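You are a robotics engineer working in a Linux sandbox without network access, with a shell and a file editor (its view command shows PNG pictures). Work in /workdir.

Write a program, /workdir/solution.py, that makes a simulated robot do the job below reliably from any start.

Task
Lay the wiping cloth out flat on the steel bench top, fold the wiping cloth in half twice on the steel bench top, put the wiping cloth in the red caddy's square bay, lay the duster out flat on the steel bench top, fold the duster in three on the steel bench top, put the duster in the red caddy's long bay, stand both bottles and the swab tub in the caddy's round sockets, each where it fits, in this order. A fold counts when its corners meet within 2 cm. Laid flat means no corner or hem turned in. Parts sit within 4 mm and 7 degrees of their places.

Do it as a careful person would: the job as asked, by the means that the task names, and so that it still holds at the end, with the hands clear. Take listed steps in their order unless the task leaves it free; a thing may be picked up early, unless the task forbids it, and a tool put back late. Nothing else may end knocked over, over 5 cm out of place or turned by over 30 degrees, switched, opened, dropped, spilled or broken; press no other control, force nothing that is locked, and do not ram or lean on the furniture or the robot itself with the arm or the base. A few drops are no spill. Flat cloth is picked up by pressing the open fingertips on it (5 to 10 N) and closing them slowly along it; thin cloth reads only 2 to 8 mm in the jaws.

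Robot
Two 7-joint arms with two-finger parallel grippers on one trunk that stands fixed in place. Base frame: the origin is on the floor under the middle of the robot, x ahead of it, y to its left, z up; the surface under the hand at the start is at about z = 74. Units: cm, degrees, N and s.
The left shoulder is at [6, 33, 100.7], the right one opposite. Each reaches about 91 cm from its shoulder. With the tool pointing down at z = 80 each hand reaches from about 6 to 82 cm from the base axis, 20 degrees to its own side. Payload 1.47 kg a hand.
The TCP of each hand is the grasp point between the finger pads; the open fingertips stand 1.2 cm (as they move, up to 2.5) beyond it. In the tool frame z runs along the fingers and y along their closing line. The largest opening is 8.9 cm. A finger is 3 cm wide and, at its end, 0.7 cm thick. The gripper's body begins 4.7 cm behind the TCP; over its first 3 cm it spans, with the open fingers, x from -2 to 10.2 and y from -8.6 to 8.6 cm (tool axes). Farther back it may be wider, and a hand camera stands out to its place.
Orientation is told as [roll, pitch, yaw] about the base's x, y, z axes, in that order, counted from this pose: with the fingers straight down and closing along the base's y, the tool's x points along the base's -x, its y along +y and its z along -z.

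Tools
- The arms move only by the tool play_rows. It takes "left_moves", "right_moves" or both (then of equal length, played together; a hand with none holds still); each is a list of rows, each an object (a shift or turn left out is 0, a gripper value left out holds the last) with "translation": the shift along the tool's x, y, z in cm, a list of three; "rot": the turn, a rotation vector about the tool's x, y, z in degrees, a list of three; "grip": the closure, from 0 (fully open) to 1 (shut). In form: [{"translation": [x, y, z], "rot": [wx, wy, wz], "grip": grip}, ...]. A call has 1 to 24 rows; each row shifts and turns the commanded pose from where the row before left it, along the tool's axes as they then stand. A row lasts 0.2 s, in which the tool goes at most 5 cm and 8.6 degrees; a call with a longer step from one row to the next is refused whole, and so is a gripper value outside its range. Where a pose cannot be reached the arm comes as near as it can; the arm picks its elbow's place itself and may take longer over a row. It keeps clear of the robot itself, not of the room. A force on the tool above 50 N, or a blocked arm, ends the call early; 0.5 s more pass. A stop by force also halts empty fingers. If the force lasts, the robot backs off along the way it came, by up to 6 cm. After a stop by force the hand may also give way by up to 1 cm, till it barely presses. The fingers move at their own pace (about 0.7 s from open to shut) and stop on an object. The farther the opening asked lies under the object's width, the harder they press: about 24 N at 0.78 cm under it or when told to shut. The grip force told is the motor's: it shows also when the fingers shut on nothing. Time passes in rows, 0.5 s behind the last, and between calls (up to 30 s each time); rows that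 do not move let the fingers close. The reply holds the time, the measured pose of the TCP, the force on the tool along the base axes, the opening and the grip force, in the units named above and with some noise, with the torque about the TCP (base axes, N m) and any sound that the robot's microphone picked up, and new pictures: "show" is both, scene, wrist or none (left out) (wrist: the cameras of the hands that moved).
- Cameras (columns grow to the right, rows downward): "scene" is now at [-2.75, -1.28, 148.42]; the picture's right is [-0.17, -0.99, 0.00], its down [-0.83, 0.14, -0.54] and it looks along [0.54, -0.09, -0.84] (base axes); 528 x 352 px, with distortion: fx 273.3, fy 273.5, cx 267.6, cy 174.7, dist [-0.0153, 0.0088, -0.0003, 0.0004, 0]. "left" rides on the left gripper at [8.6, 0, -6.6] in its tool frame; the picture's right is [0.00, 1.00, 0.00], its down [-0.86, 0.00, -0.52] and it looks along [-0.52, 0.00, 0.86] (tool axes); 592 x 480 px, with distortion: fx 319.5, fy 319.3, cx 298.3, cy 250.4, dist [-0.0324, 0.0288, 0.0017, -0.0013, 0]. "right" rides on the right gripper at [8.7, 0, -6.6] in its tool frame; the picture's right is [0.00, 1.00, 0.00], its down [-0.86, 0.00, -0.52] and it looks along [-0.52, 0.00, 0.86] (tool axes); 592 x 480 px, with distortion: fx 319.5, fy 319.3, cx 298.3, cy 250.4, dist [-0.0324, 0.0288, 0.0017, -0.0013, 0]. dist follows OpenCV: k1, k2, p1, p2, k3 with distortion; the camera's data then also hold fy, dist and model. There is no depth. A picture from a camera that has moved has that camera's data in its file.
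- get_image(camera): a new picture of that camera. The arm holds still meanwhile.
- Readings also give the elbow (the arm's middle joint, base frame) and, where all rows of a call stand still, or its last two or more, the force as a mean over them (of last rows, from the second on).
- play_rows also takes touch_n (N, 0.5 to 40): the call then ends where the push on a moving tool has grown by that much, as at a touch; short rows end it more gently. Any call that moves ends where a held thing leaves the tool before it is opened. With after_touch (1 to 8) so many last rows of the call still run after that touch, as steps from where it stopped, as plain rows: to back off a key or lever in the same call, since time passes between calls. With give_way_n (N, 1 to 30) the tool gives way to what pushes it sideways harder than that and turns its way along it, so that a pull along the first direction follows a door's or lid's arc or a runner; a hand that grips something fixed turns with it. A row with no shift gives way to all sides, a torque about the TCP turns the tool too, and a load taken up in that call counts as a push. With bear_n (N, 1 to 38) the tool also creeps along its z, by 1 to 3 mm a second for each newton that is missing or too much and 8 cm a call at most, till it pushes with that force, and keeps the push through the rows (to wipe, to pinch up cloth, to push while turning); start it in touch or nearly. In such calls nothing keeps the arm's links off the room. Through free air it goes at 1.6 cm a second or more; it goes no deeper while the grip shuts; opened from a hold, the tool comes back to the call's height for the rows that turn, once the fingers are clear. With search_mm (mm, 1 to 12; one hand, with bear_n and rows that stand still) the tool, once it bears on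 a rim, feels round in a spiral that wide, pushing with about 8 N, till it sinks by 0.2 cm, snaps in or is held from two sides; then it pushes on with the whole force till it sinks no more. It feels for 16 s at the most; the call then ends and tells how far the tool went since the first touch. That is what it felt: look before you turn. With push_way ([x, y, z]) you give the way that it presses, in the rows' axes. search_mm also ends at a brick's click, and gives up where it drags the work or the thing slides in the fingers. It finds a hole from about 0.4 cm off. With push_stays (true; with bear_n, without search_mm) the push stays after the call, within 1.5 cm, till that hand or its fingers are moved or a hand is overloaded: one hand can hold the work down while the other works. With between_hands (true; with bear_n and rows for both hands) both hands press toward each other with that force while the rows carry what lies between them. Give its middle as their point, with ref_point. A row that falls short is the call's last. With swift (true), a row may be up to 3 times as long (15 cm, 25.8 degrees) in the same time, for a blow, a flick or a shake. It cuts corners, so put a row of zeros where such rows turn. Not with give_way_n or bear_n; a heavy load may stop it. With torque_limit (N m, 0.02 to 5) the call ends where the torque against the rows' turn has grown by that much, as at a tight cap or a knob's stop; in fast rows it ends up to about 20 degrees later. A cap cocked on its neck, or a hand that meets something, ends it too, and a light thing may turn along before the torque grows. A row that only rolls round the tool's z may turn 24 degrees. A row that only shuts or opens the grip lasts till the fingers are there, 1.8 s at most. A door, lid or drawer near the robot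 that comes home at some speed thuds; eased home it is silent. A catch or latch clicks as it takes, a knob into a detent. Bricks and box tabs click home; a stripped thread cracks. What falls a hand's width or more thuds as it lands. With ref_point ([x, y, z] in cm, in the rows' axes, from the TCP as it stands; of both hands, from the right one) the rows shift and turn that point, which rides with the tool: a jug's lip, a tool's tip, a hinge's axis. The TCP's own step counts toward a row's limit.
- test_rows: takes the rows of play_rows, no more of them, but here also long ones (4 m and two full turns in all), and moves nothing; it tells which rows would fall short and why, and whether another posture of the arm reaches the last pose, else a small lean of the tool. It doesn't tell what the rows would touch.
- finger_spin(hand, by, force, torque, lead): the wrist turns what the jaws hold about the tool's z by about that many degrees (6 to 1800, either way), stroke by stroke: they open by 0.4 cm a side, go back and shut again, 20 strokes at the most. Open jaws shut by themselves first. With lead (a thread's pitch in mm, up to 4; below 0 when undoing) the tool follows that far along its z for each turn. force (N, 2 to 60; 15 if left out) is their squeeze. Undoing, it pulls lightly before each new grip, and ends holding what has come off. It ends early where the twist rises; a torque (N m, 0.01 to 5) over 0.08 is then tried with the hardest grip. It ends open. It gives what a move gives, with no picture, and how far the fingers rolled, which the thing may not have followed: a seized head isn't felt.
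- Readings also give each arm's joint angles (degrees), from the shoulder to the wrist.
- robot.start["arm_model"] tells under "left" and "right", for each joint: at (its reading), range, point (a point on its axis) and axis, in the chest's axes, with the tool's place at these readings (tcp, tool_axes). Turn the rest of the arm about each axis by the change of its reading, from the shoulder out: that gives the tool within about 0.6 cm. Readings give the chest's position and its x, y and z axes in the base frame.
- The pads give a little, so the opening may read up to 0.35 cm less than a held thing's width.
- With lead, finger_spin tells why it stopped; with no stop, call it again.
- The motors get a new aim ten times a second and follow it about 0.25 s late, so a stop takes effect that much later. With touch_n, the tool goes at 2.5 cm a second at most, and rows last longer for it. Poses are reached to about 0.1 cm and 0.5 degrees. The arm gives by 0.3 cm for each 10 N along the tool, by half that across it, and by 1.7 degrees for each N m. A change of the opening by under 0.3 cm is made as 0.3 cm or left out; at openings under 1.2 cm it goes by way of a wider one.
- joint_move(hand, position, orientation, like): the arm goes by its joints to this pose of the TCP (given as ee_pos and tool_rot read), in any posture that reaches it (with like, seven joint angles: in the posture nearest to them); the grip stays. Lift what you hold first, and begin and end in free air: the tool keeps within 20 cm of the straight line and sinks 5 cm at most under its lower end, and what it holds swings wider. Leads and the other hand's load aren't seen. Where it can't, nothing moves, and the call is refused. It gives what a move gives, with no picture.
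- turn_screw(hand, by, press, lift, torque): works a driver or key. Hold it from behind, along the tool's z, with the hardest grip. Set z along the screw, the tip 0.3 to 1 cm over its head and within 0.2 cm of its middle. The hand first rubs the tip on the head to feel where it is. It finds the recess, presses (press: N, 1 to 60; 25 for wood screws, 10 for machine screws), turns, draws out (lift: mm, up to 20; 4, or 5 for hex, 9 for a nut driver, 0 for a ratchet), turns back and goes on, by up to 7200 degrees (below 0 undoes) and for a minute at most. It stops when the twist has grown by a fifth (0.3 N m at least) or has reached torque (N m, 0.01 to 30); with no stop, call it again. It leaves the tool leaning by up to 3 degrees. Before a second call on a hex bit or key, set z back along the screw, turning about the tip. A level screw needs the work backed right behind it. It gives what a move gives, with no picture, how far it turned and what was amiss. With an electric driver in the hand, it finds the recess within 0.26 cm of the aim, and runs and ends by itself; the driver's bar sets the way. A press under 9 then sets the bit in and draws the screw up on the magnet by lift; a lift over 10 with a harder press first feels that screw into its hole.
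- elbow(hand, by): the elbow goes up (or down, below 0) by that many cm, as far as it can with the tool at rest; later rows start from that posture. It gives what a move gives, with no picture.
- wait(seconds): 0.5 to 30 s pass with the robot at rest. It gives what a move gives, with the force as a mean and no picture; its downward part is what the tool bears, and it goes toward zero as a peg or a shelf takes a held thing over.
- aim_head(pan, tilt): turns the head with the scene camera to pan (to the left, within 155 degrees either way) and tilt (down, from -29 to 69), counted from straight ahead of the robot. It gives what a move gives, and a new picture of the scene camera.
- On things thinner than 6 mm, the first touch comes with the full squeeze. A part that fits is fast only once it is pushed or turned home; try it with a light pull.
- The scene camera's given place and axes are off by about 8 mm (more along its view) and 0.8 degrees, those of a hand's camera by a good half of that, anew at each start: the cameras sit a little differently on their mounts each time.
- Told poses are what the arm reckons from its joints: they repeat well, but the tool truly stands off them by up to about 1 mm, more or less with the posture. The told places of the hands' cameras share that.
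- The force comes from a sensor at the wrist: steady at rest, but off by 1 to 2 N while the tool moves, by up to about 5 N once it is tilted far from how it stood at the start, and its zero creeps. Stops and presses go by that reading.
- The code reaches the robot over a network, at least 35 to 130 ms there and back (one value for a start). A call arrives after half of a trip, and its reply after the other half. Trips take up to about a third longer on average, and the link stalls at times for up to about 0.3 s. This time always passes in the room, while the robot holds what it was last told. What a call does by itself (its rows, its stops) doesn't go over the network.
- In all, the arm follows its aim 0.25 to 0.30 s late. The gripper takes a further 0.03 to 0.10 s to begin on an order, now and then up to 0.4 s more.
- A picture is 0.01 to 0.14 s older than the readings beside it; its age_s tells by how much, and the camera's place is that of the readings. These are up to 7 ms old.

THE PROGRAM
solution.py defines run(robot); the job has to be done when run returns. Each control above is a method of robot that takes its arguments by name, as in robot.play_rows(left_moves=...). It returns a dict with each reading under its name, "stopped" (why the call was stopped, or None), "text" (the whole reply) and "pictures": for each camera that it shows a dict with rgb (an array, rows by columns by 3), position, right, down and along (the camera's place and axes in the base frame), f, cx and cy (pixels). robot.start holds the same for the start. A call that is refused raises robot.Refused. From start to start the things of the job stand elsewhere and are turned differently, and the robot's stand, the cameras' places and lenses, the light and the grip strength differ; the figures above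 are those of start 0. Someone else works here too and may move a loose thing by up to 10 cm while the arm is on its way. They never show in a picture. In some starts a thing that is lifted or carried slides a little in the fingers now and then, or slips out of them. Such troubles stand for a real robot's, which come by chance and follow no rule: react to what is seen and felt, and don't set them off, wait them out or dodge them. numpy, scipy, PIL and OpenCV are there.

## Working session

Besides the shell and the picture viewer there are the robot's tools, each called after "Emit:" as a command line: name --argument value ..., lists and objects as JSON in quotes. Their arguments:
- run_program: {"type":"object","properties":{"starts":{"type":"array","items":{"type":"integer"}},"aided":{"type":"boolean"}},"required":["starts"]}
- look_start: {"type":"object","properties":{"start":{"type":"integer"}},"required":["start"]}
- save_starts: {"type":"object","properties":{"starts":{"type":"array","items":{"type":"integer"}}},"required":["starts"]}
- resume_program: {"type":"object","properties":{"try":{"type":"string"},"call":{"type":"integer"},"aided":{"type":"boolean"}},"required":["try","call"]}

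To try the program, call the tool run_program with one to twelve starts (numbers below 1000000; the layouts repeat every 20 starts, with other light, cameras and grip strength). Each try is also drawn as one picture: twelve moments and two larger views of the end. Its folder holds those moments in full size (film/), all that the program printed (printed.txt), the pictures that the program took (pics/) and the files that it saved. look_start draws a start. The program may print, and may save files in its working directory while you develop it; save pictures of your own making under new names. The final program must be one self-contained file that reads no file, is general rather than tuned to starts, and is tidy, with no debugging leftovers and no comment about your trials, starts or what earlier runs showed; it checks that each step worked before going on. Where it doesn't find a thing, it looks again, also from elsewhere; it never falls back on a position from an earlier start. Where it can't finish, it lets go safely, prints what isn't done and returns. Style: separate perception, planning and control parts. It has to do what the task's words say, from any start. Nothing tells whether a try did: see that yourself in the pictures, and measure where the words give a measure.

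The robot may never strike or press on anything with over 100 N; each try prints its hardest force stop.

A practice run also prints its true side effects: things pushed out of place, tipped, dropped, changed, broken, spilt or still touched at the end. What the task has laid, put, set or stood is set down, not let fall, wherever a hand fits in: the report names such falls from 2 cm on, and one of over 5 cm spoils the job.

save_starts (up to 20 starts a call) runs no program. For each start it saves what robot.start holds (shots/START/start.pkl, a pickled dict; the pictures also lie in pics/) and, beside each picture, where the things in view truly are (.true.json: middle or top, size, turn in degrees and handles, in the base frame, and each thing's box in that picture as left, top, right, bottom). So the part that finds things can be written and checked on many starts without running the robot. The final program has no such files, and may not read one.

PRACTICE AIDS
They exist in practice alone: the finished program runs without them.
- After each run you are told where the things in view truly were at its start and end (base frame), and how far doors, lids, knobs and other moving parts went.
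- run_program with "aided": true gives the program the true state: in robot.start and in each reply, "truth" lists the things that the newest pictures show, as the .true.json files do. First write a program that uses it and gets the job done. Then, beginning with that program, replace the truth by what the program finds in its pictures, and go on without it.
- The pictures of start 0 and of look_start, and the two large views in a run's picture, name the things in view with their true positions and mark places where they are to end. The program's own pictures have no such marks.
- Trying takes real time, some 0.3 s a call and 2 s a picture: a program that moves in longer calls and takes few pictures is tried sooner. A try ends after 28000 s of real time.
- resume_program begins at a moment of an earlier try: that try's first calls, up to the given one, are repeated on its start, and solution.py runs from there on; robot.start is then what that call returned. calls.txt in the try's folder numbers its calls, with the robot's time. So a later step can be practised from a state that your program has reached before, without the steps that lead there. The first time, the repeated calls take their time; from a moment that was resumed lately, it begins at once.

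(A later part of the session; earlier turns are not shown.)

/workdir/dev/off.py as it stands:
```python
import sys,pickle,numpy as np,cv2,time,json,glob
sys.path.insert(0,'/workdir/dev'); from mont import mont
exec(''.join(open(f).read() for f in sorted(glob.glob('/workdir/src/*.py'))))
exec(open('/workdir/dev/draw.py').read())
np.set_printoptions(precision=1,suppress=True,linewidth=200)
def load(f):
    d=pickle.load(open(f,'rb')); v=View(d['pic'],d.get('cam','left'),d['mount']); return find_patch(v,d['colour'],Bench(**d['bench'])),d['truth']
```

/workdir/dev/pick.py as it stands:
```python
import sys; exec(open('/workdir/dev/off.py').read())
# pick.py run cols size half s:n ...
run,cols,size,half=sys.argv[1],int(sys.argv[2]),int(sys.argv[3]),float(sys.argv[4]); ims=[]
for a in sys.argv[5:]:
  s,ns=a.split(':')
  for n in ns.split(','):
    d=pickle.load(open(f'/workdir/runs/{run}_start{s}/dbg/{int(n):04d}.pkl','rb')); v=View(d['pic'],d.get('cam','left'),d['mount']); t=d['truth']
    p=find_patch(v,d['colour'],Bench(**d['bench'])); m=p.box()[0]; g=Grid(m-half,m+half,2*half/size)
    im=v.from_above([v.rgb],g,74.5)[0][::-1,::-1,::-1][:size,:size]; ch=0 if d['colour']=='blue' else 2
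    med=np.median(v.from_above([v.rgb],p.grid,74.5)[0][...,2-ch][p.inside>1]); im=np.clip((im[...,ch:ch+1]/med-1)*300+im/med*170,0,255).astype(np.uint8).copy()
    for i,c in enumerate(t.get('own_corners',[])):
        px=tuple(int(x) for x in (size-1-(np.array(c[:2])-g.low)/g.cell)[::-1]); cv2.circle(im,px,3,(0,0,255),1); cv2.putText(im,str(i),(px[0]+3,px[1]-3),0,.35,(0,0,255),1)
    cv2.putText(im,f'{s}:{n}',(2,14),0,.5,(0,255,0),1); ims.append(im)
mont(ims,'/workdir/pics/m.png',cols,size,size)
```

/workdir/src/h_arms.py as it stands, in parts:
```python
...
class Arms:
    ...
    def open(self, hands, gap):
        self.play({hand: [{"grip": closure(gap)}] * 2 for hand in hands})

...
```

```bash
cd /workdir && for s in 40 41 42 43 44 45 46 47 48 49 51 58; do grep -B2 "FLAT" runs/032_start$s/log.txt | grep -v "^--" | cut -c1-210 | sed "s/^/$s /"; done; python3 dev/pick.py 032 3 500 19 46:81,115 48:96 49:115 41:140 58:146
```

```text
40 [70] t=125 r=194 SEE blue area 0.98 open 0.99 top 74.7 sides [28.8 29.6 29.8 29.4] dents [0.  0.4 0.4 0.4] wav 0.3 skew 1.0 short [0.3 0.5 0.3 0.4]
40 [73] t=130 r=200 SEE blue area 0.98 open 0.99 top 74.7 sides [29.6 29.  29.5 29.9] dents [0.5 0.1 0.3 0.3] wav 0.2 skew 0.9 short [0.1 0.4 0.2 0.6]
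40 [73] t=130 r=200 FLAT blue (0.99, array([0.3, 0.5, 0.3, 0.4]), array([0.1, 0.1, 0.1, 0.1]))
41 [140] t=290 r=470 SEE blue area 0.99 open 1.0 top 75.7 sides [29.7 28.9 29.9 29.8] dents [0.4 0.2 0.2 0.2] wav 0.1 skew 0.3 short [0.4 0.9 0.4 0.8]
41 [143] t=295 r=475 SEE blue area 0.99 open 1.0 top 75.7 sides [29.7 28.9 29.8 29.7] dents [0.2 0.  0.4 0.2] wav 0.2 skew 0.1 short [0.2 0.8 0.3 0.9]
41 [143] t=295 r=475 FLAT blue (1.0, array([0.4, 0.9, 0.4, 0.8]), array([0.1, 1.5, 0.1, 1.7]))
42 [83] t=152 r=228 SEE blue area 0.98 open 0.99 top 75.3 sides [29.7 29.1 29.5 29.4] dents [0.1 0.6 0.6 0.4] wav 0.3 skew 0.4 short [0.3 0.4 0.8 0.2]
42 [86] t=158 r=234 SEE blue area 0.98 open 0.99 top 75.3 sides [29.7 29.1 29.5 29.4] dents [0.1 0.6 0.6 0.4] wav 0.3 skew 0.4 short [0.3 0.4 0.8 0.2]
42 [86] t=158 r=234 FLAT blue (0.99, array([0.3, 0.4, 0.8, 0.2]), array([0.1, 0.1, 0.1, 0.1]))
43 [89] t=162 r=234 SEE blue area 0.97 open 0.99 top 74.7 sides [29.4 29.1 29.3 29.5] dents [0.4 0.1 0.3 0.5] wav 0.2 skew 0.8 short [0.4 0.2 0.6 0.4]
43 [92] t=167 r=240 SEE blue area 0.98 open 0.99 top 74.7 sides [29.2 29.3 29.5 29.5] dents [0.  0.3 0.5 0.5] wav 0.2 skew 0.5 short [0.3 0.1 0.3 0.5]
43 [92] t=167 r=240 FLAT blue (0.99, array([0.4, 0.2, 0.6, 0.4]), array([0.2, 0.1, 0.1, 0.1]))
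43 [211] t=432 r=856 SEE blue area 0.97 open 0.98 top 75.1 sides [29.6 28.6 29.5 29.5] dents [0.2 0.2 0.  0.5] wav 0.3 skew 1.1 short [0.4 0.1 0.6 0.2]
43 [214] t=436 r=860 SEE blue area 0.97 open 0.98 top 75.1 sides [29.6 28.9 29.6 29.2] dents [0.3 0.2 0.3 0.4] wav 0.3 skew 0.8 short [0.2 0.2 0.6 0.2]
43 [214] t=436 r=860 FLAT blue (0.98, array([0.4, 0.1, 0.6, 0.2]), array([0.1, 0.1, 0.5, 0.8]))
44 [79] t=148 r=223 SEE blue area 0.97 open 0.99 top 74.7 sides [29.1 28.8 29.6 29.4] dents [0.2 0.  0.2 0.1] wav 0.2 skew 0.8 short [0.5 0.5 0.6 0.1]
44 [82] t=153 r=228 SEE blue area 0.98 open 0.99 top 74.7 sides [29.4 28.9 29.6 29.6] dents [0.3 0.1 0.2 0. ] wav 0.2 skew 0.8 short [0.2 0.4 0.3 0.3]
44 [82] t=153 r=228 FLAT blue (0.99, array([0.5, 0.5, 0.6, 0.1]), array([0.1, 0.1, 0.1, 0.1]))
44 [201] t=413 r=783 SEE blue area 0.97 open 0.98 top 75.0 sides [29.6 28.7 28.8 29.8] dents [0.1 0.5 0.2 0.3] wav 0.3 skew 1.2 short [0.9 0.4 0.9 0.2]
44 [204] t=418 r=787 SEE blue area 0.97 open 0.98 top 75.0 sides [29.6 28.7 28.7 30. ] dents [0.2 0.6 0.1 0.3] wav 0.2 skew 0.9 short [1.1 0.1 0.5 0.1]
44 [204] t=418 r=787 FLAT blue (0.98, array([0.9, 0.4, 0.9, 0.2]), array([0.1, 0.7, 0.6, 0.1]))
45 [120] t=231 r=390 SEE blue area 0.96 open 0.98 top 75.3 sides [28.9 29.  30.2 28.8] dents [0.2 0.4 0.5 0.3] wav 0.3 skew 1.0 short [0.4 0.4 0.4 0.7]
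45 [123] t=237 r=394 SEE blue area 0.96 open 0.98 top 75.3 sides [28.9 29.  30.2 28.8] dents [0.2 0.4 0.5 0.3] wav 0.3 skew 1.0 short [0.4 0.4 0.4 0.7]
45 [123] t=237 r=394 FLAT blue (0.98, array([0.4, 0.4, 0.4, 0.7]), array([0.1, 0.4, 0.1, 0.1]))
46 [115] t=214 r=310 SEE blue area 0.96 open 0.96 top 75.2 sides [29.8 28.8 28.7 29.6] dents [0.2 0.3 0.2 0.2] wav 0.2 skew 0.1 short [0.2 0.1 1.7 0.4]
46 [118] t=219 r=316 SEE blue area 0.96 open 0.96 top 75.2 sides [29.7 28.7 28.6 29.5] dents [0.1 0.2 0.2 0.4] wav 0.4 skew 0.2 short [0.1 0.1 1.5 0.5]
46 [118] t=219 r=316 FLAT blue (0.96, array([0.2, 0.1, 1.7, 0.4]), array([0.2, 0.1, 0.1, 0.1]))
47 [71] t=129 r=202 SEE blue area 1.00 open 0.99 top 74.6 sides [29.4 29.5 30.3 29.7] dents [0.2 0.4 0.6 0.2] wav 0.3 skew 1.4 short [0.5 0.1 0.7 0.6]
47 [74] t=134 r=208 SEE blue area 0.99 open 0.99 top 74.6 sides [29.3 29.3 30.2 29.5] dents [0.  0.3 0.4 0.3] wav 0.2 skew 1.1 short [0.3 0.1 0.4 0.5]
47 [74] t=134 r=208 FLAT blue (0.99, array([0.5, 0.1, 0.7, 0.6]), array([0.4, 0.1, 0.1, 0.1]))
48 [96] t=187 r=263 SEE blue area 0.95 open 0.97 top 75.1 sides [29.4 28.5 29.4 28.7] dents [0.1 0.2 0.6 0.3] wav 0.1 skew 1.0 short [0.3 0.1 2.2 0.8]
48 [99] t=192 r=268 SEE blue area 0.95 open 0.97 top 75.1 sides [29.5 28.6 29.3 28.9] dents [0.1 0.1 0.8 0.2] wav 0.2 skew 0.9 short [0.3 0.3 2.1 0.6]
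48 [99] t=192 r=268 FLAT blue (0.97, array([0.3, 0.1, 2.2, 0.8]), array([0.3, 0.1, 0.1, 0.1]))
49 [115] t=216 r=299 SEE blue area 0.97 open 0.98 top 75.3 sides [29.3 29.3 29.7 28.8] dents [0.2 0.  0.2 0.5] wav 0.4 skew 0.4 short [0.2 0.1 2.  0.2]
49 [118] t=222 r=305 SEE blue area 0.97 open 0.98 top 75.3 sides [29.4 29.3 29.5 28.8] dents [0.3 0.  0.1 0.5] wav 0.9 skew 0.1 short [0.3 0.1 1.9 0.3]
49 [118] t=222 r=305 FLAT blue (0.98, array([0.2, 0.1, 2. , 0.2]), array([0.2, 0.1, 0.1, 0.1]))
51 [83] t=160 r=233 SEE blue area 0.97 open 0.98 top 75.1 sides [29.2 29.2 29.9 28.8] dents [0.  0.2 0.5 0.3] wav 0.2 skew 1.6 short [0.2 0.2 0.6 0.8]
51 [86] t=166 r=239 SEE blue area 0.97 open 0.98 top 75.1 sides [29.2 29.2 29.9 28.8] dents [0.  0.2 0.5 0.3] wav 0.2 skew 1.6 short [0.2 0.2 0.6 0.8]
51 [86] t=166 r=239 FLAT blue (0.98, array([0.2, 0.2, 0.6, 0.8]), array([0.6, 0.1, 0.1, 0.1]))
58 [146] t=301 r=420 SEE blue area 0.99 open 1.0 top 75.8 sides [29.3 29.6 29.8 29.4] dents [0.4 0.  0.3 0.2] wav 0.1 skew 0.3 short [0.5 0.9 0.2 0.5]
58 [149] t=307 r=426 SEE blue area 0.99 open 1.0 top 75.8 sides [29.5 29.4 29.6 29.8] dents [0.2 0.3 0.  0.6] wav 0.1 skew 0.1 short [0.3 1.1 0.1 0.5]
58 [149] t=307 r=426 FLAT blue (1.0, array([0.5, 0.9, 0.2, 0.5]), array([0.1, 1.8, 0.7, 1. ]))
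```

View /workdir/pics/m.png

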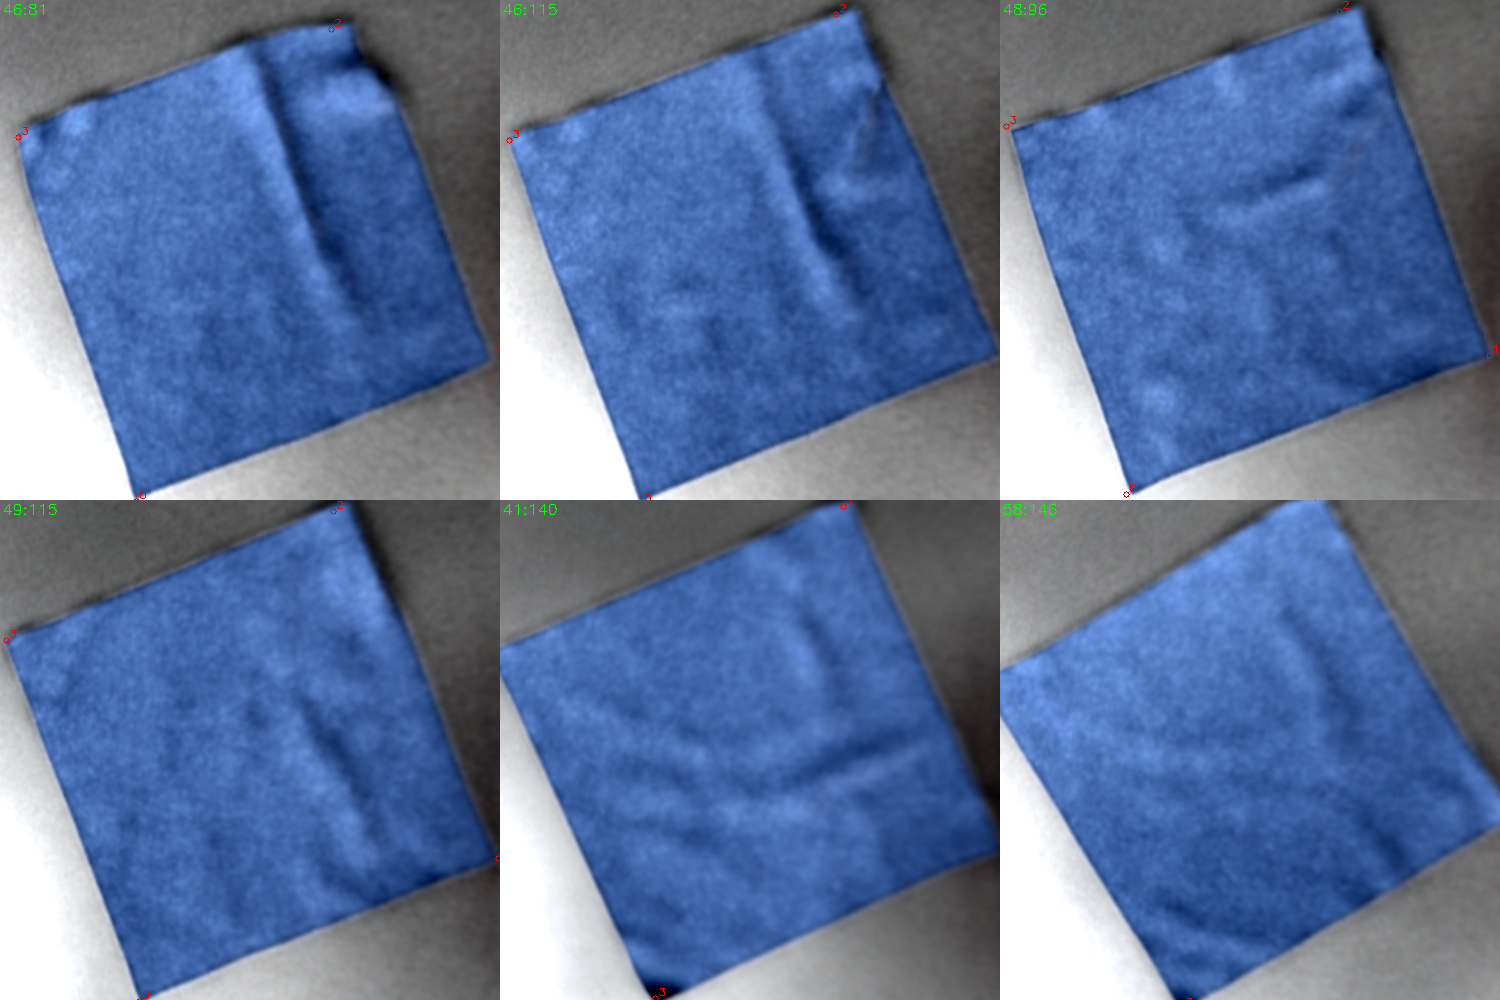

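```bash
cd /workdir && python3 -c "
import pickle
for n in (70,91,126,187): print(pickle.load(open(f'runs/032_start40/dbg/{n:04d}.pkl','rb'))['truth'])
"; ls runs/032_start40; tail -30 runs/032_start40/printed.txt | cut -c1-600
```

```text
{'name': 'wiping cloth', 'centre': [44.8, 2.4, 74.1], 'corners': [[63.7, -6.7, 74.1], [53.3, 20.9, 74.1], [25.7, 11.3, 74.1], [36.3, -16.0, 74.1]], 'top_z': 74.7, 'own_corners': [[25.7, 11.3, 74.1], [36.3, -16.0, 74.1], [63.7, -6.7, 74.1], [53.3, 20.9, 74.1]], 'lies_open': 0.99}
{'name': 'wiping cloth', 'centre': [44.4, 1.9, 74.3], 'corners': [[60.7, -0.2, 75.2], [56.4, 13.1, 74.5], [27.7, 3.7, 74.3], [32.8, -9.9, 75.3]], 'top_z': 75.4, 'own_corners': [[27.7, 3.7, 74.3], [28.8, 3.5, 74.1], [56.4, 13.1, 74.5], [55.5, 13.4, 74.4]], 'lies_open': 0.51}
{'name': 'wiping cloth', 'centre': [41.8, 2.6, 74.5], 'corners': [[50.8, -2.6, 75.3], [48.0, 11.4, 74.4], [32.8, 8.0, 75.8], [36.9, -6.1, 74.7]], 'top_z': 76.1, 'own_corners': [[45.9, 10.5, 74.1], [47.9, 9.9, 74.1], [48.0, 11.4, 74.4], [46.6, 11.2, 74.3]], 'lies_open': 0.27}
{'name': 'wiping cloth', 'centre': [34.4, -37.5, 74.8], 'corners': [[41.4, -44.6, 74.6], [41.7, -30.6, 74.7], [27.4, -30.9, 75.3], [26.8, -45.1, 74.9]], 'top_z': 77.2, 'own_corners': [[40.7, -29.8, 74.5], [41.7, -30.6, 74.7], [42.1, -31.0, 75.3], [40.5, -30.6, 74.9]], 'lies_open': 0.27}
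calls.txt
dbg
film
film.png
log.txt
pics
printed.txt
solution.py
```

```bash
cd /workdir && cat src/f_plan.py; cat dev/mockh.py; sed -n 1,80p dev/mock.py | head -120
```

```text
# ================================================================ planning

SHOULDERS = {"left": np.array([6.0, 33.0, 100.7]), "right": np.array([6.0, -33.0, 100.7])}
UPPER_ARM, FOREARM, WRIST_BEHIND, WRIST_ASIDE = 29.8, 35.1, 24.7, 7.6
NEAREST = 22.5
FINGERTIP = 2.45
WIDEST = 8.9
TRAVEL_HEIGHT = TABLE + 16.0


@dataclass
class Pose:
    """A hand: the point between its shut fingertips, its turn about the vertical, the way its fingers
    swing out of the vertical (a level vector in degrees), and its opening (None keeps it)."""
    tip: np.ndarray
    yaw: float
    lean: np.ndarray = field(default_factory=lambda: np.zeros(2))
    gap: float = None

    @property
    def axes(self):
        tilt = Rotation.from_rotvec([self.lean[1], -self.lean[0], 0], degrees=True)
        return (tilt * Rotation.from_euler("z", self.yaw, degrees=True)).as_matrix() @ np.diag([-1.0, 1.0, -1.0])

    @property
    def tcp(self):
        return self.tip - FINGERTIP * self.axes[:, 2]

    @property
    def xy(self):
        return self.tip[:2]

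    def but(self, **changes):
        return replace(self, **changes)

    def moved(self, shift=(0.0, 0.0), up=0.0):
        return self.but(tip=self.tip + at(shift, up))

    def raised_to(self, z):
        return self.but(tip=at(self.tip, z))

    def blend(self, other, share):
        return Pose(self.tip + share * (other.tip - self.tip), self.yaw + share * (other.yaw - self.yaw),
                    self.lean + share * (other.lean - self.lean), other.gap)


def fingers_short(gap):
    """How far the fingertips draw back as the hand opens."""
    return FINGERTIP - float(np.interp(gap, [0, 2.2, 4.0, 6.2, 8.9], [2.44, 2.53, 2.44, 2.08, 1.25]))


def wrist_of(hand, pose):
    along = pose.axes[:, 2]
    behind = pose.tcp - WRIST_BEHIND * along
    back = SHOULDERS[hand] - behind
    return behind + WRIST_ASIDE * unit(back - (back @ along) * along)


def too_near(hand, pose):
    return apart((pose.tcp - WRIST_BEHIND * pose.axes[:, 2])[:2], SHOULDERS[hand][:2]) < NEAREST


def in_reach(hand, pose):
    return apart(wrist_of(hand, pose), SHOULDERS[hand]) < UPPER_ARM + FOREARM - 1.5 and not too_near(hand, pose)


def within_reach(hand, pose):
    """The pose, leaning from or toward the shoulder as much as it takes to reach it."""
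    way = unit(pose.xy - SHOULDERS[hand][:2]) * (-1 if too_near(hand, pose) else 1)
    for lean in range(0, 50, 2):
        leaning = pose.but(lean=pose.lean + lean * way)
        if in_reach(hand, leaning):
            break
    return leaning


def middle_yaw(hand, place):
    """The yaw in the middle of the wrist's range."""
    return 180 + heading(np.asarray(place)[:2] - SHOULDERS[hand][:2])


def wrist_strain(hand, pose):
    return abs(pose.yaw - middle_yaw(hand, pose.tip))


def upright_posture(hand, pose):
    """Rough joint angles for a pose, with the elbow above the line from the shoulder to the hand."""
    side = 1 if hand == "left" else -1
    to_wrist = wrist_of(hand, pose) - SHOULDERS[hand]
    span = min(apart(to_wrist, 0), UPPER_ARM + FOREARM)
    rise = math.degrees(math.asin(to_wrist[2] / apart(to_wrist, 0)))
    at_shoulder = math.degrees(math.acos((UPPER_ARM ** 2 + span ** 2 - FOREARM ** 2) / (2 * UPPER_ARM * span)))
    at_elbow = math.degrees(math.acos((UPPER_ARM ** 2 + FOREARM ** 2 - span ** 2) / (2 * UPPER_ARM * FOREARM)))
    pitch, bend = 80 - rise - at_shoulder, 198 - at_elbow
    lean = pose.lean @ unit(to_wrist[:2])
    return [-side * heading(to_wrist), pitch, 0.0, bend, 0.0, 180 - pitch - bend - lean,
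            side * (pose.yaw - middle_yaw(hand, pose.tip))]


def closing_yaw(hand, place, direction):
    """The easiest yaw at which the fingers close along a direction."""
    return wrap(heading(direction) - 90, middle_yaw(hand, place), 180)


def bulk(hand, pose):
    """Spheres (x, y, z, radius) that hold a hand, its camera and its forearm."""
    half = (WIDEST if pose.gap is None else pose.gap) / 2
    own = np.array([[0, half, 1, 1.6], [0, -half, 1, 1.6], [0, half, -2, 1.8], [0, -half, -2, 1.8],
                    [0, half + 1.6, -6, 2.4], [0, -half - 1.6, -6, 2.4], [8.6, 0, -7.8, 3.2], [6, 0, -11, 3.0],
                    [0, 0, -12, 5.4], [0, 0, -16, 5.4], [0, 0, -20, 5.4], [0, 0, -25, 5.4]], float)
    own[:, :3] = pose.tcp + own[:, :3] @ pose.axes.T
    wrist = wrist_of(hand, pose)
    span = min(apart(wrist, SHOULDERS[hand]), UPPER_ARM + FOREARM)
    back = unit(SHOULDERS[hand] - wrist)
    along = (FOREARM ** 2 + span ** 2 - UPPER_ARM ** 2) / (2 * span)
    elbow = wrist + along * back + math.sqrt(max(FOREARM ** 2 - along ** 2, 0)) * unit([0, 0, 1] - back[2] * back)
    return np.vstack([own, [[*(wrist + share * (elbow - wrist)), 6.0] for share in (0, 0.2, 0.4, 0.6, 0.8)]])


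def room_between(first, second):
    """The smallest gap between two sets of spheres."""
    return float((np.linalg.norm(first[:, None, :3] - second[:, :3], axis=2) - first[:, 3:] - second[:, 3]).min())


def hands_room(poses):
    return room_between(*(bulk(hand, poses[hand]) for hand in HANDS))


def view_pose(hand, place, yaw, height):
    """A pose from which the hand's camera, `height` above the bench, has a place in the middle of its free view."""
    pose = Pose(at(place, TABLE + height - 9.0), yaw, gap=WIDEST)
    return within_reach(hand, pose.moved(-toward(yaw) * (0.33 * height - 8.6)))


def aside(hand, pose):
    """A place on the hand's own side where it can turn freely."""
    return Pose(np.array([38.0, 38.0 if hand == "left" else -20.0, max(pose.tip[2], TRAVEL_HEIGHT + 5)]), pose.yaw)


def side_by_side(middle, line, span, yaws):
    """Both hands on a line that runs from the right one to the left one; close hands lean apart."""
    lean = float(np.interp(span, [10, 20], [14, 0]))
    return {hand: Pose(middle + at(way * line * span / 2, 0), yaws[hand], -way * lean * line)
            for hand, way in zip(HANDS, (1, -1))}
import os,sys
exec(open('/workdir/dev/mock.py').read().split("if __name__")[0])
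os.makedirs('/tmp/mk_start3',exist_ok=True); os.chdir('/tmp/mk_start3')
exec(open('/workdir/dev/hooks.py').read()); exec(open(f'/workdir/dev/{sys.argv[1]}.py').read())
L=lambda s,n:load(f'/workdir/runs/029_start{s}/dbg/{n:04d}.pkl')[0]
def script(w,seq):
    it=iter(seq)
    def see(*k):
        p=next(it); w.arms.look('left'); _seen(w,p); return p
    w.see=see; w.see_from_right=lambda p:p; return w
exec(open(sys.argv[2]).read() if len(sys.argv)>2 else '')
"""Kinematic mock: catches Python errors in control paths."""
exec(open('/workdir/dev/off.py').read())
class Robot:
    class Refused(Exception): pass
    def __init__(s):
        s.p={'left':np.array([45,10.5,101.]),'right':np.array([28.6,-50,108.])}; s.R={h:Rotation.from_euler('z',180,degrees=True).as_matrix()@np.diag([-1.,1,-1]) for h in HANDS}; s.w={h:8.9 for h in HANDS}; s.t=0; s.min=0.4; s.floor=74.2; s.start=s.rep(); s.n=0
    def rep(s,stopped=None):
        d=dict(time=s.t,stopped=stopped,text='',pictures={c:PIC for c in ('left','right','scene')})
        for h in HANDS:
            d[h+'_ee_pos']=s.p[h].tolist(); d[h+'_tool_rot']=Rotation.from_matrix(s.R[h]@np.diag([-1.,1,-1])).as_euler('xyz',degrees=True).tolist()
            d[h+'_grip_width']=s.w[h]; d[h+'_wrist_force']=[0,0,0]; d[h+'_finger_force']=0; d[h+'_joint angles']=[0]*7; d[h+'_elbow']=(SHOULDERS[h]+[0,0,30]).tolist()
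        return d
    def play_rows(s,left_moves=None,right_moves=None,**o):
        json.dumps([left_moves,right_moves,o])
        if left_moves and right_moves: assert len(left_moves)==len(right_moves)
        for h,m in (('left',left_moves),('right',right_moves)):
            if m: assert 1<=len(m)<=24,len(m)
            for r in m or []:
                tr,ro=np.array(r.get('translation',[0,0,0.])),np.array(r.get('rot',[0,0,0.])); assert np.linalg.norm(tr)<=5 and np.linalg.norm(ro)<=8.6,(tr,ro)
                s.p[h]=s.p[h]+s.R[h]@tr; s.R[h]=s.R[h]@Rotation.from_rotvec(ro,degrees=True).as_matrix()
                if 'grip' in r: s.w[h]=max(8.9*(1-r['grip']),s.min)
        s.t+=.5+.2*len(left_moves or right_moves); return s.rep()
    def joint_move(s,hand,position,orientation,like):
        json.dumps([position,orientation,like]); s.p[hand]=np.array(position); s.R[hand]=Rotation.from_euler('xyz',orientation,degrees=True).as_matrix()@np.diag([-1.,1,-1]); s.t+=2; return s.rep()
    def get_image(s,camera): return s.rep()
PIC=pickle.load(open('/workdir/runs/029_start26/dbg/c0056.pk','rb'))['pic']
def fake(middle,l,w,turn):
    p=FLAT; c=middle+np.array([[1,1],[-1,1],[-1,-1],[1,-1]])*[l/2,w/2]@np.array([toward(turn),toward(turn+90)])
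    ins=np.zeros(p.inside.shape,np.uint8); cv2.fillConvexPoly(ins,np.round((c-p.grid.low)/p.grid.cell)[:,::-1].astype(np.int32),1)
    return replace(p,outline=resampled(c),area=l*w,middle=np.array(middle,float),inside=cv2.distanceTransform(ins,cv2.DIST_L2,3)*p.grid.cell)
FLAT,_=load('/workdir/runs/029_start32/dbg/0204.pkl'); d=pickle.load(open('/workdir/runs/029_start32/dbg/0204.pkl','rb'))
lies_as_seen=lambda *a:True
caddy_has_moved=lambda *a:False
shows_cloth=lambda *a:False
def setup():
    r=Robot(); a=Arms(r); pl=Workplace(a); pl.bench=b=Bench(**d['bench']); pl.caddy=Caddy(np.array([(b.near+b.far)/2-15.5,(b.left+b.right)/2-34.5]),0.,np.array([15.8,16.2])); pl.centre=work_centre(b,pl.caddy); pl.look_at_caddy=lambda:None
    return r,a,pl
if __name__=='__main__':
    r,a,pl=setup(); c=pl.centre; print(c,pl.caddy.middle)
    L=lambda s,n:load(f'/workdir/runs/029_start{s}/dbg/{n:04d}.pkl')[0]
    def script(w,seq):
        it=iter(seq); w.see=lambda *k:next(it); w.see_from_right=lambda p:p; return w
    w=script(WipingClothWork(a,pl,WIPING_CLOTH),[fake(pl.caddy.place((-6,12)),20,14,0),fake(c,29.7,29.7,20),fake(c,29.7,14.9,20),fake(c,14.9,14.9,20),fake(pl.caddy.place((-3,6.5)),14.9,14.9,0),fake(pl.caddy.place(SQUARE_BAY.middle),14.9,14.9,0)]); w.put_away(); print('blue',r.t)
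    w=script(DusterWork(a,pl,DUSTER),[L(32,98),L(32,124),L(21,146),L(21,146),L(32,145),L(26,269),L(26,269),L(26,269)]+[L(32,124)]*5+[fake(c,26.9,26.9,20),fake(c,26.9,9,20),fake(pl.caddy.place(LONG_BAY.middle),26.9,9,0)]); w.put_away(); print('duster',r.t)
    script(w,[L(32,98),fake(c+[0,45],12,12,0)]).move_aside()
    w.put_down(HANDS); a.empty_hands()
    cw=ContainerWork(a,pl); pl.containers={k:pl.caddy.middle+[28,16*i-10] for i,k in enumerate(CONTAINERS)}; pl.containers[CONTAINERS[2]]=c+[15,-10]
    find_standing=lambda v,k,b,near=None:Sighting(np.array(near[:2]) if near is not None else pl.caddy.middle+[28,0])
    cw.holds=lambda k:True; find_socket=lambda v,k,near,w:near
    cw.clear_the_way(); print(pl.containers.values())
    for k in CONTAINERS: cw.seat(k)
    print('seated',r.t)
    import collections; st=collections.Counter()
    for k in CONTAINERS:
      for dx,dy in ((26,0),(35,-8),(26,20),(44,5),(10,28)):
        for ang in range(0,360,30):
            ly=Sighting(pl.caddy.middle+[dx,dy]-5*toward(ang),toward(ang))
            try:
                g,e=plan_righting(k,ly,pl.free_spots(),np.vstack([cw.obstacles(k),pl.caddy.surface()])); kind='slant' if abs(apart(g.lean,0)-SLANT)<.01 else 'turn'
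                if kind=='turn':
                    way=toward(ang+e.yaw-g.yaw); g2,_=plan_righting(k,Sighting(e.tcp[:2]-way*.85*k.grip_height,way),pl.free_spots(),np.vstack([cw.obstacles(k),pl.caddy.surface()])); kind+='+slant' if abs(apart(g2.lean,0)-SLANT)<.01 else '+turn'
            except Trouble: kind='none'
            st[(dx,dy,kind)]+=1
    print(sorted(st.items())); cw.stand_up(k,ly); print(cw.set_down(k,holding(k,at(c,70),180,0)))
```

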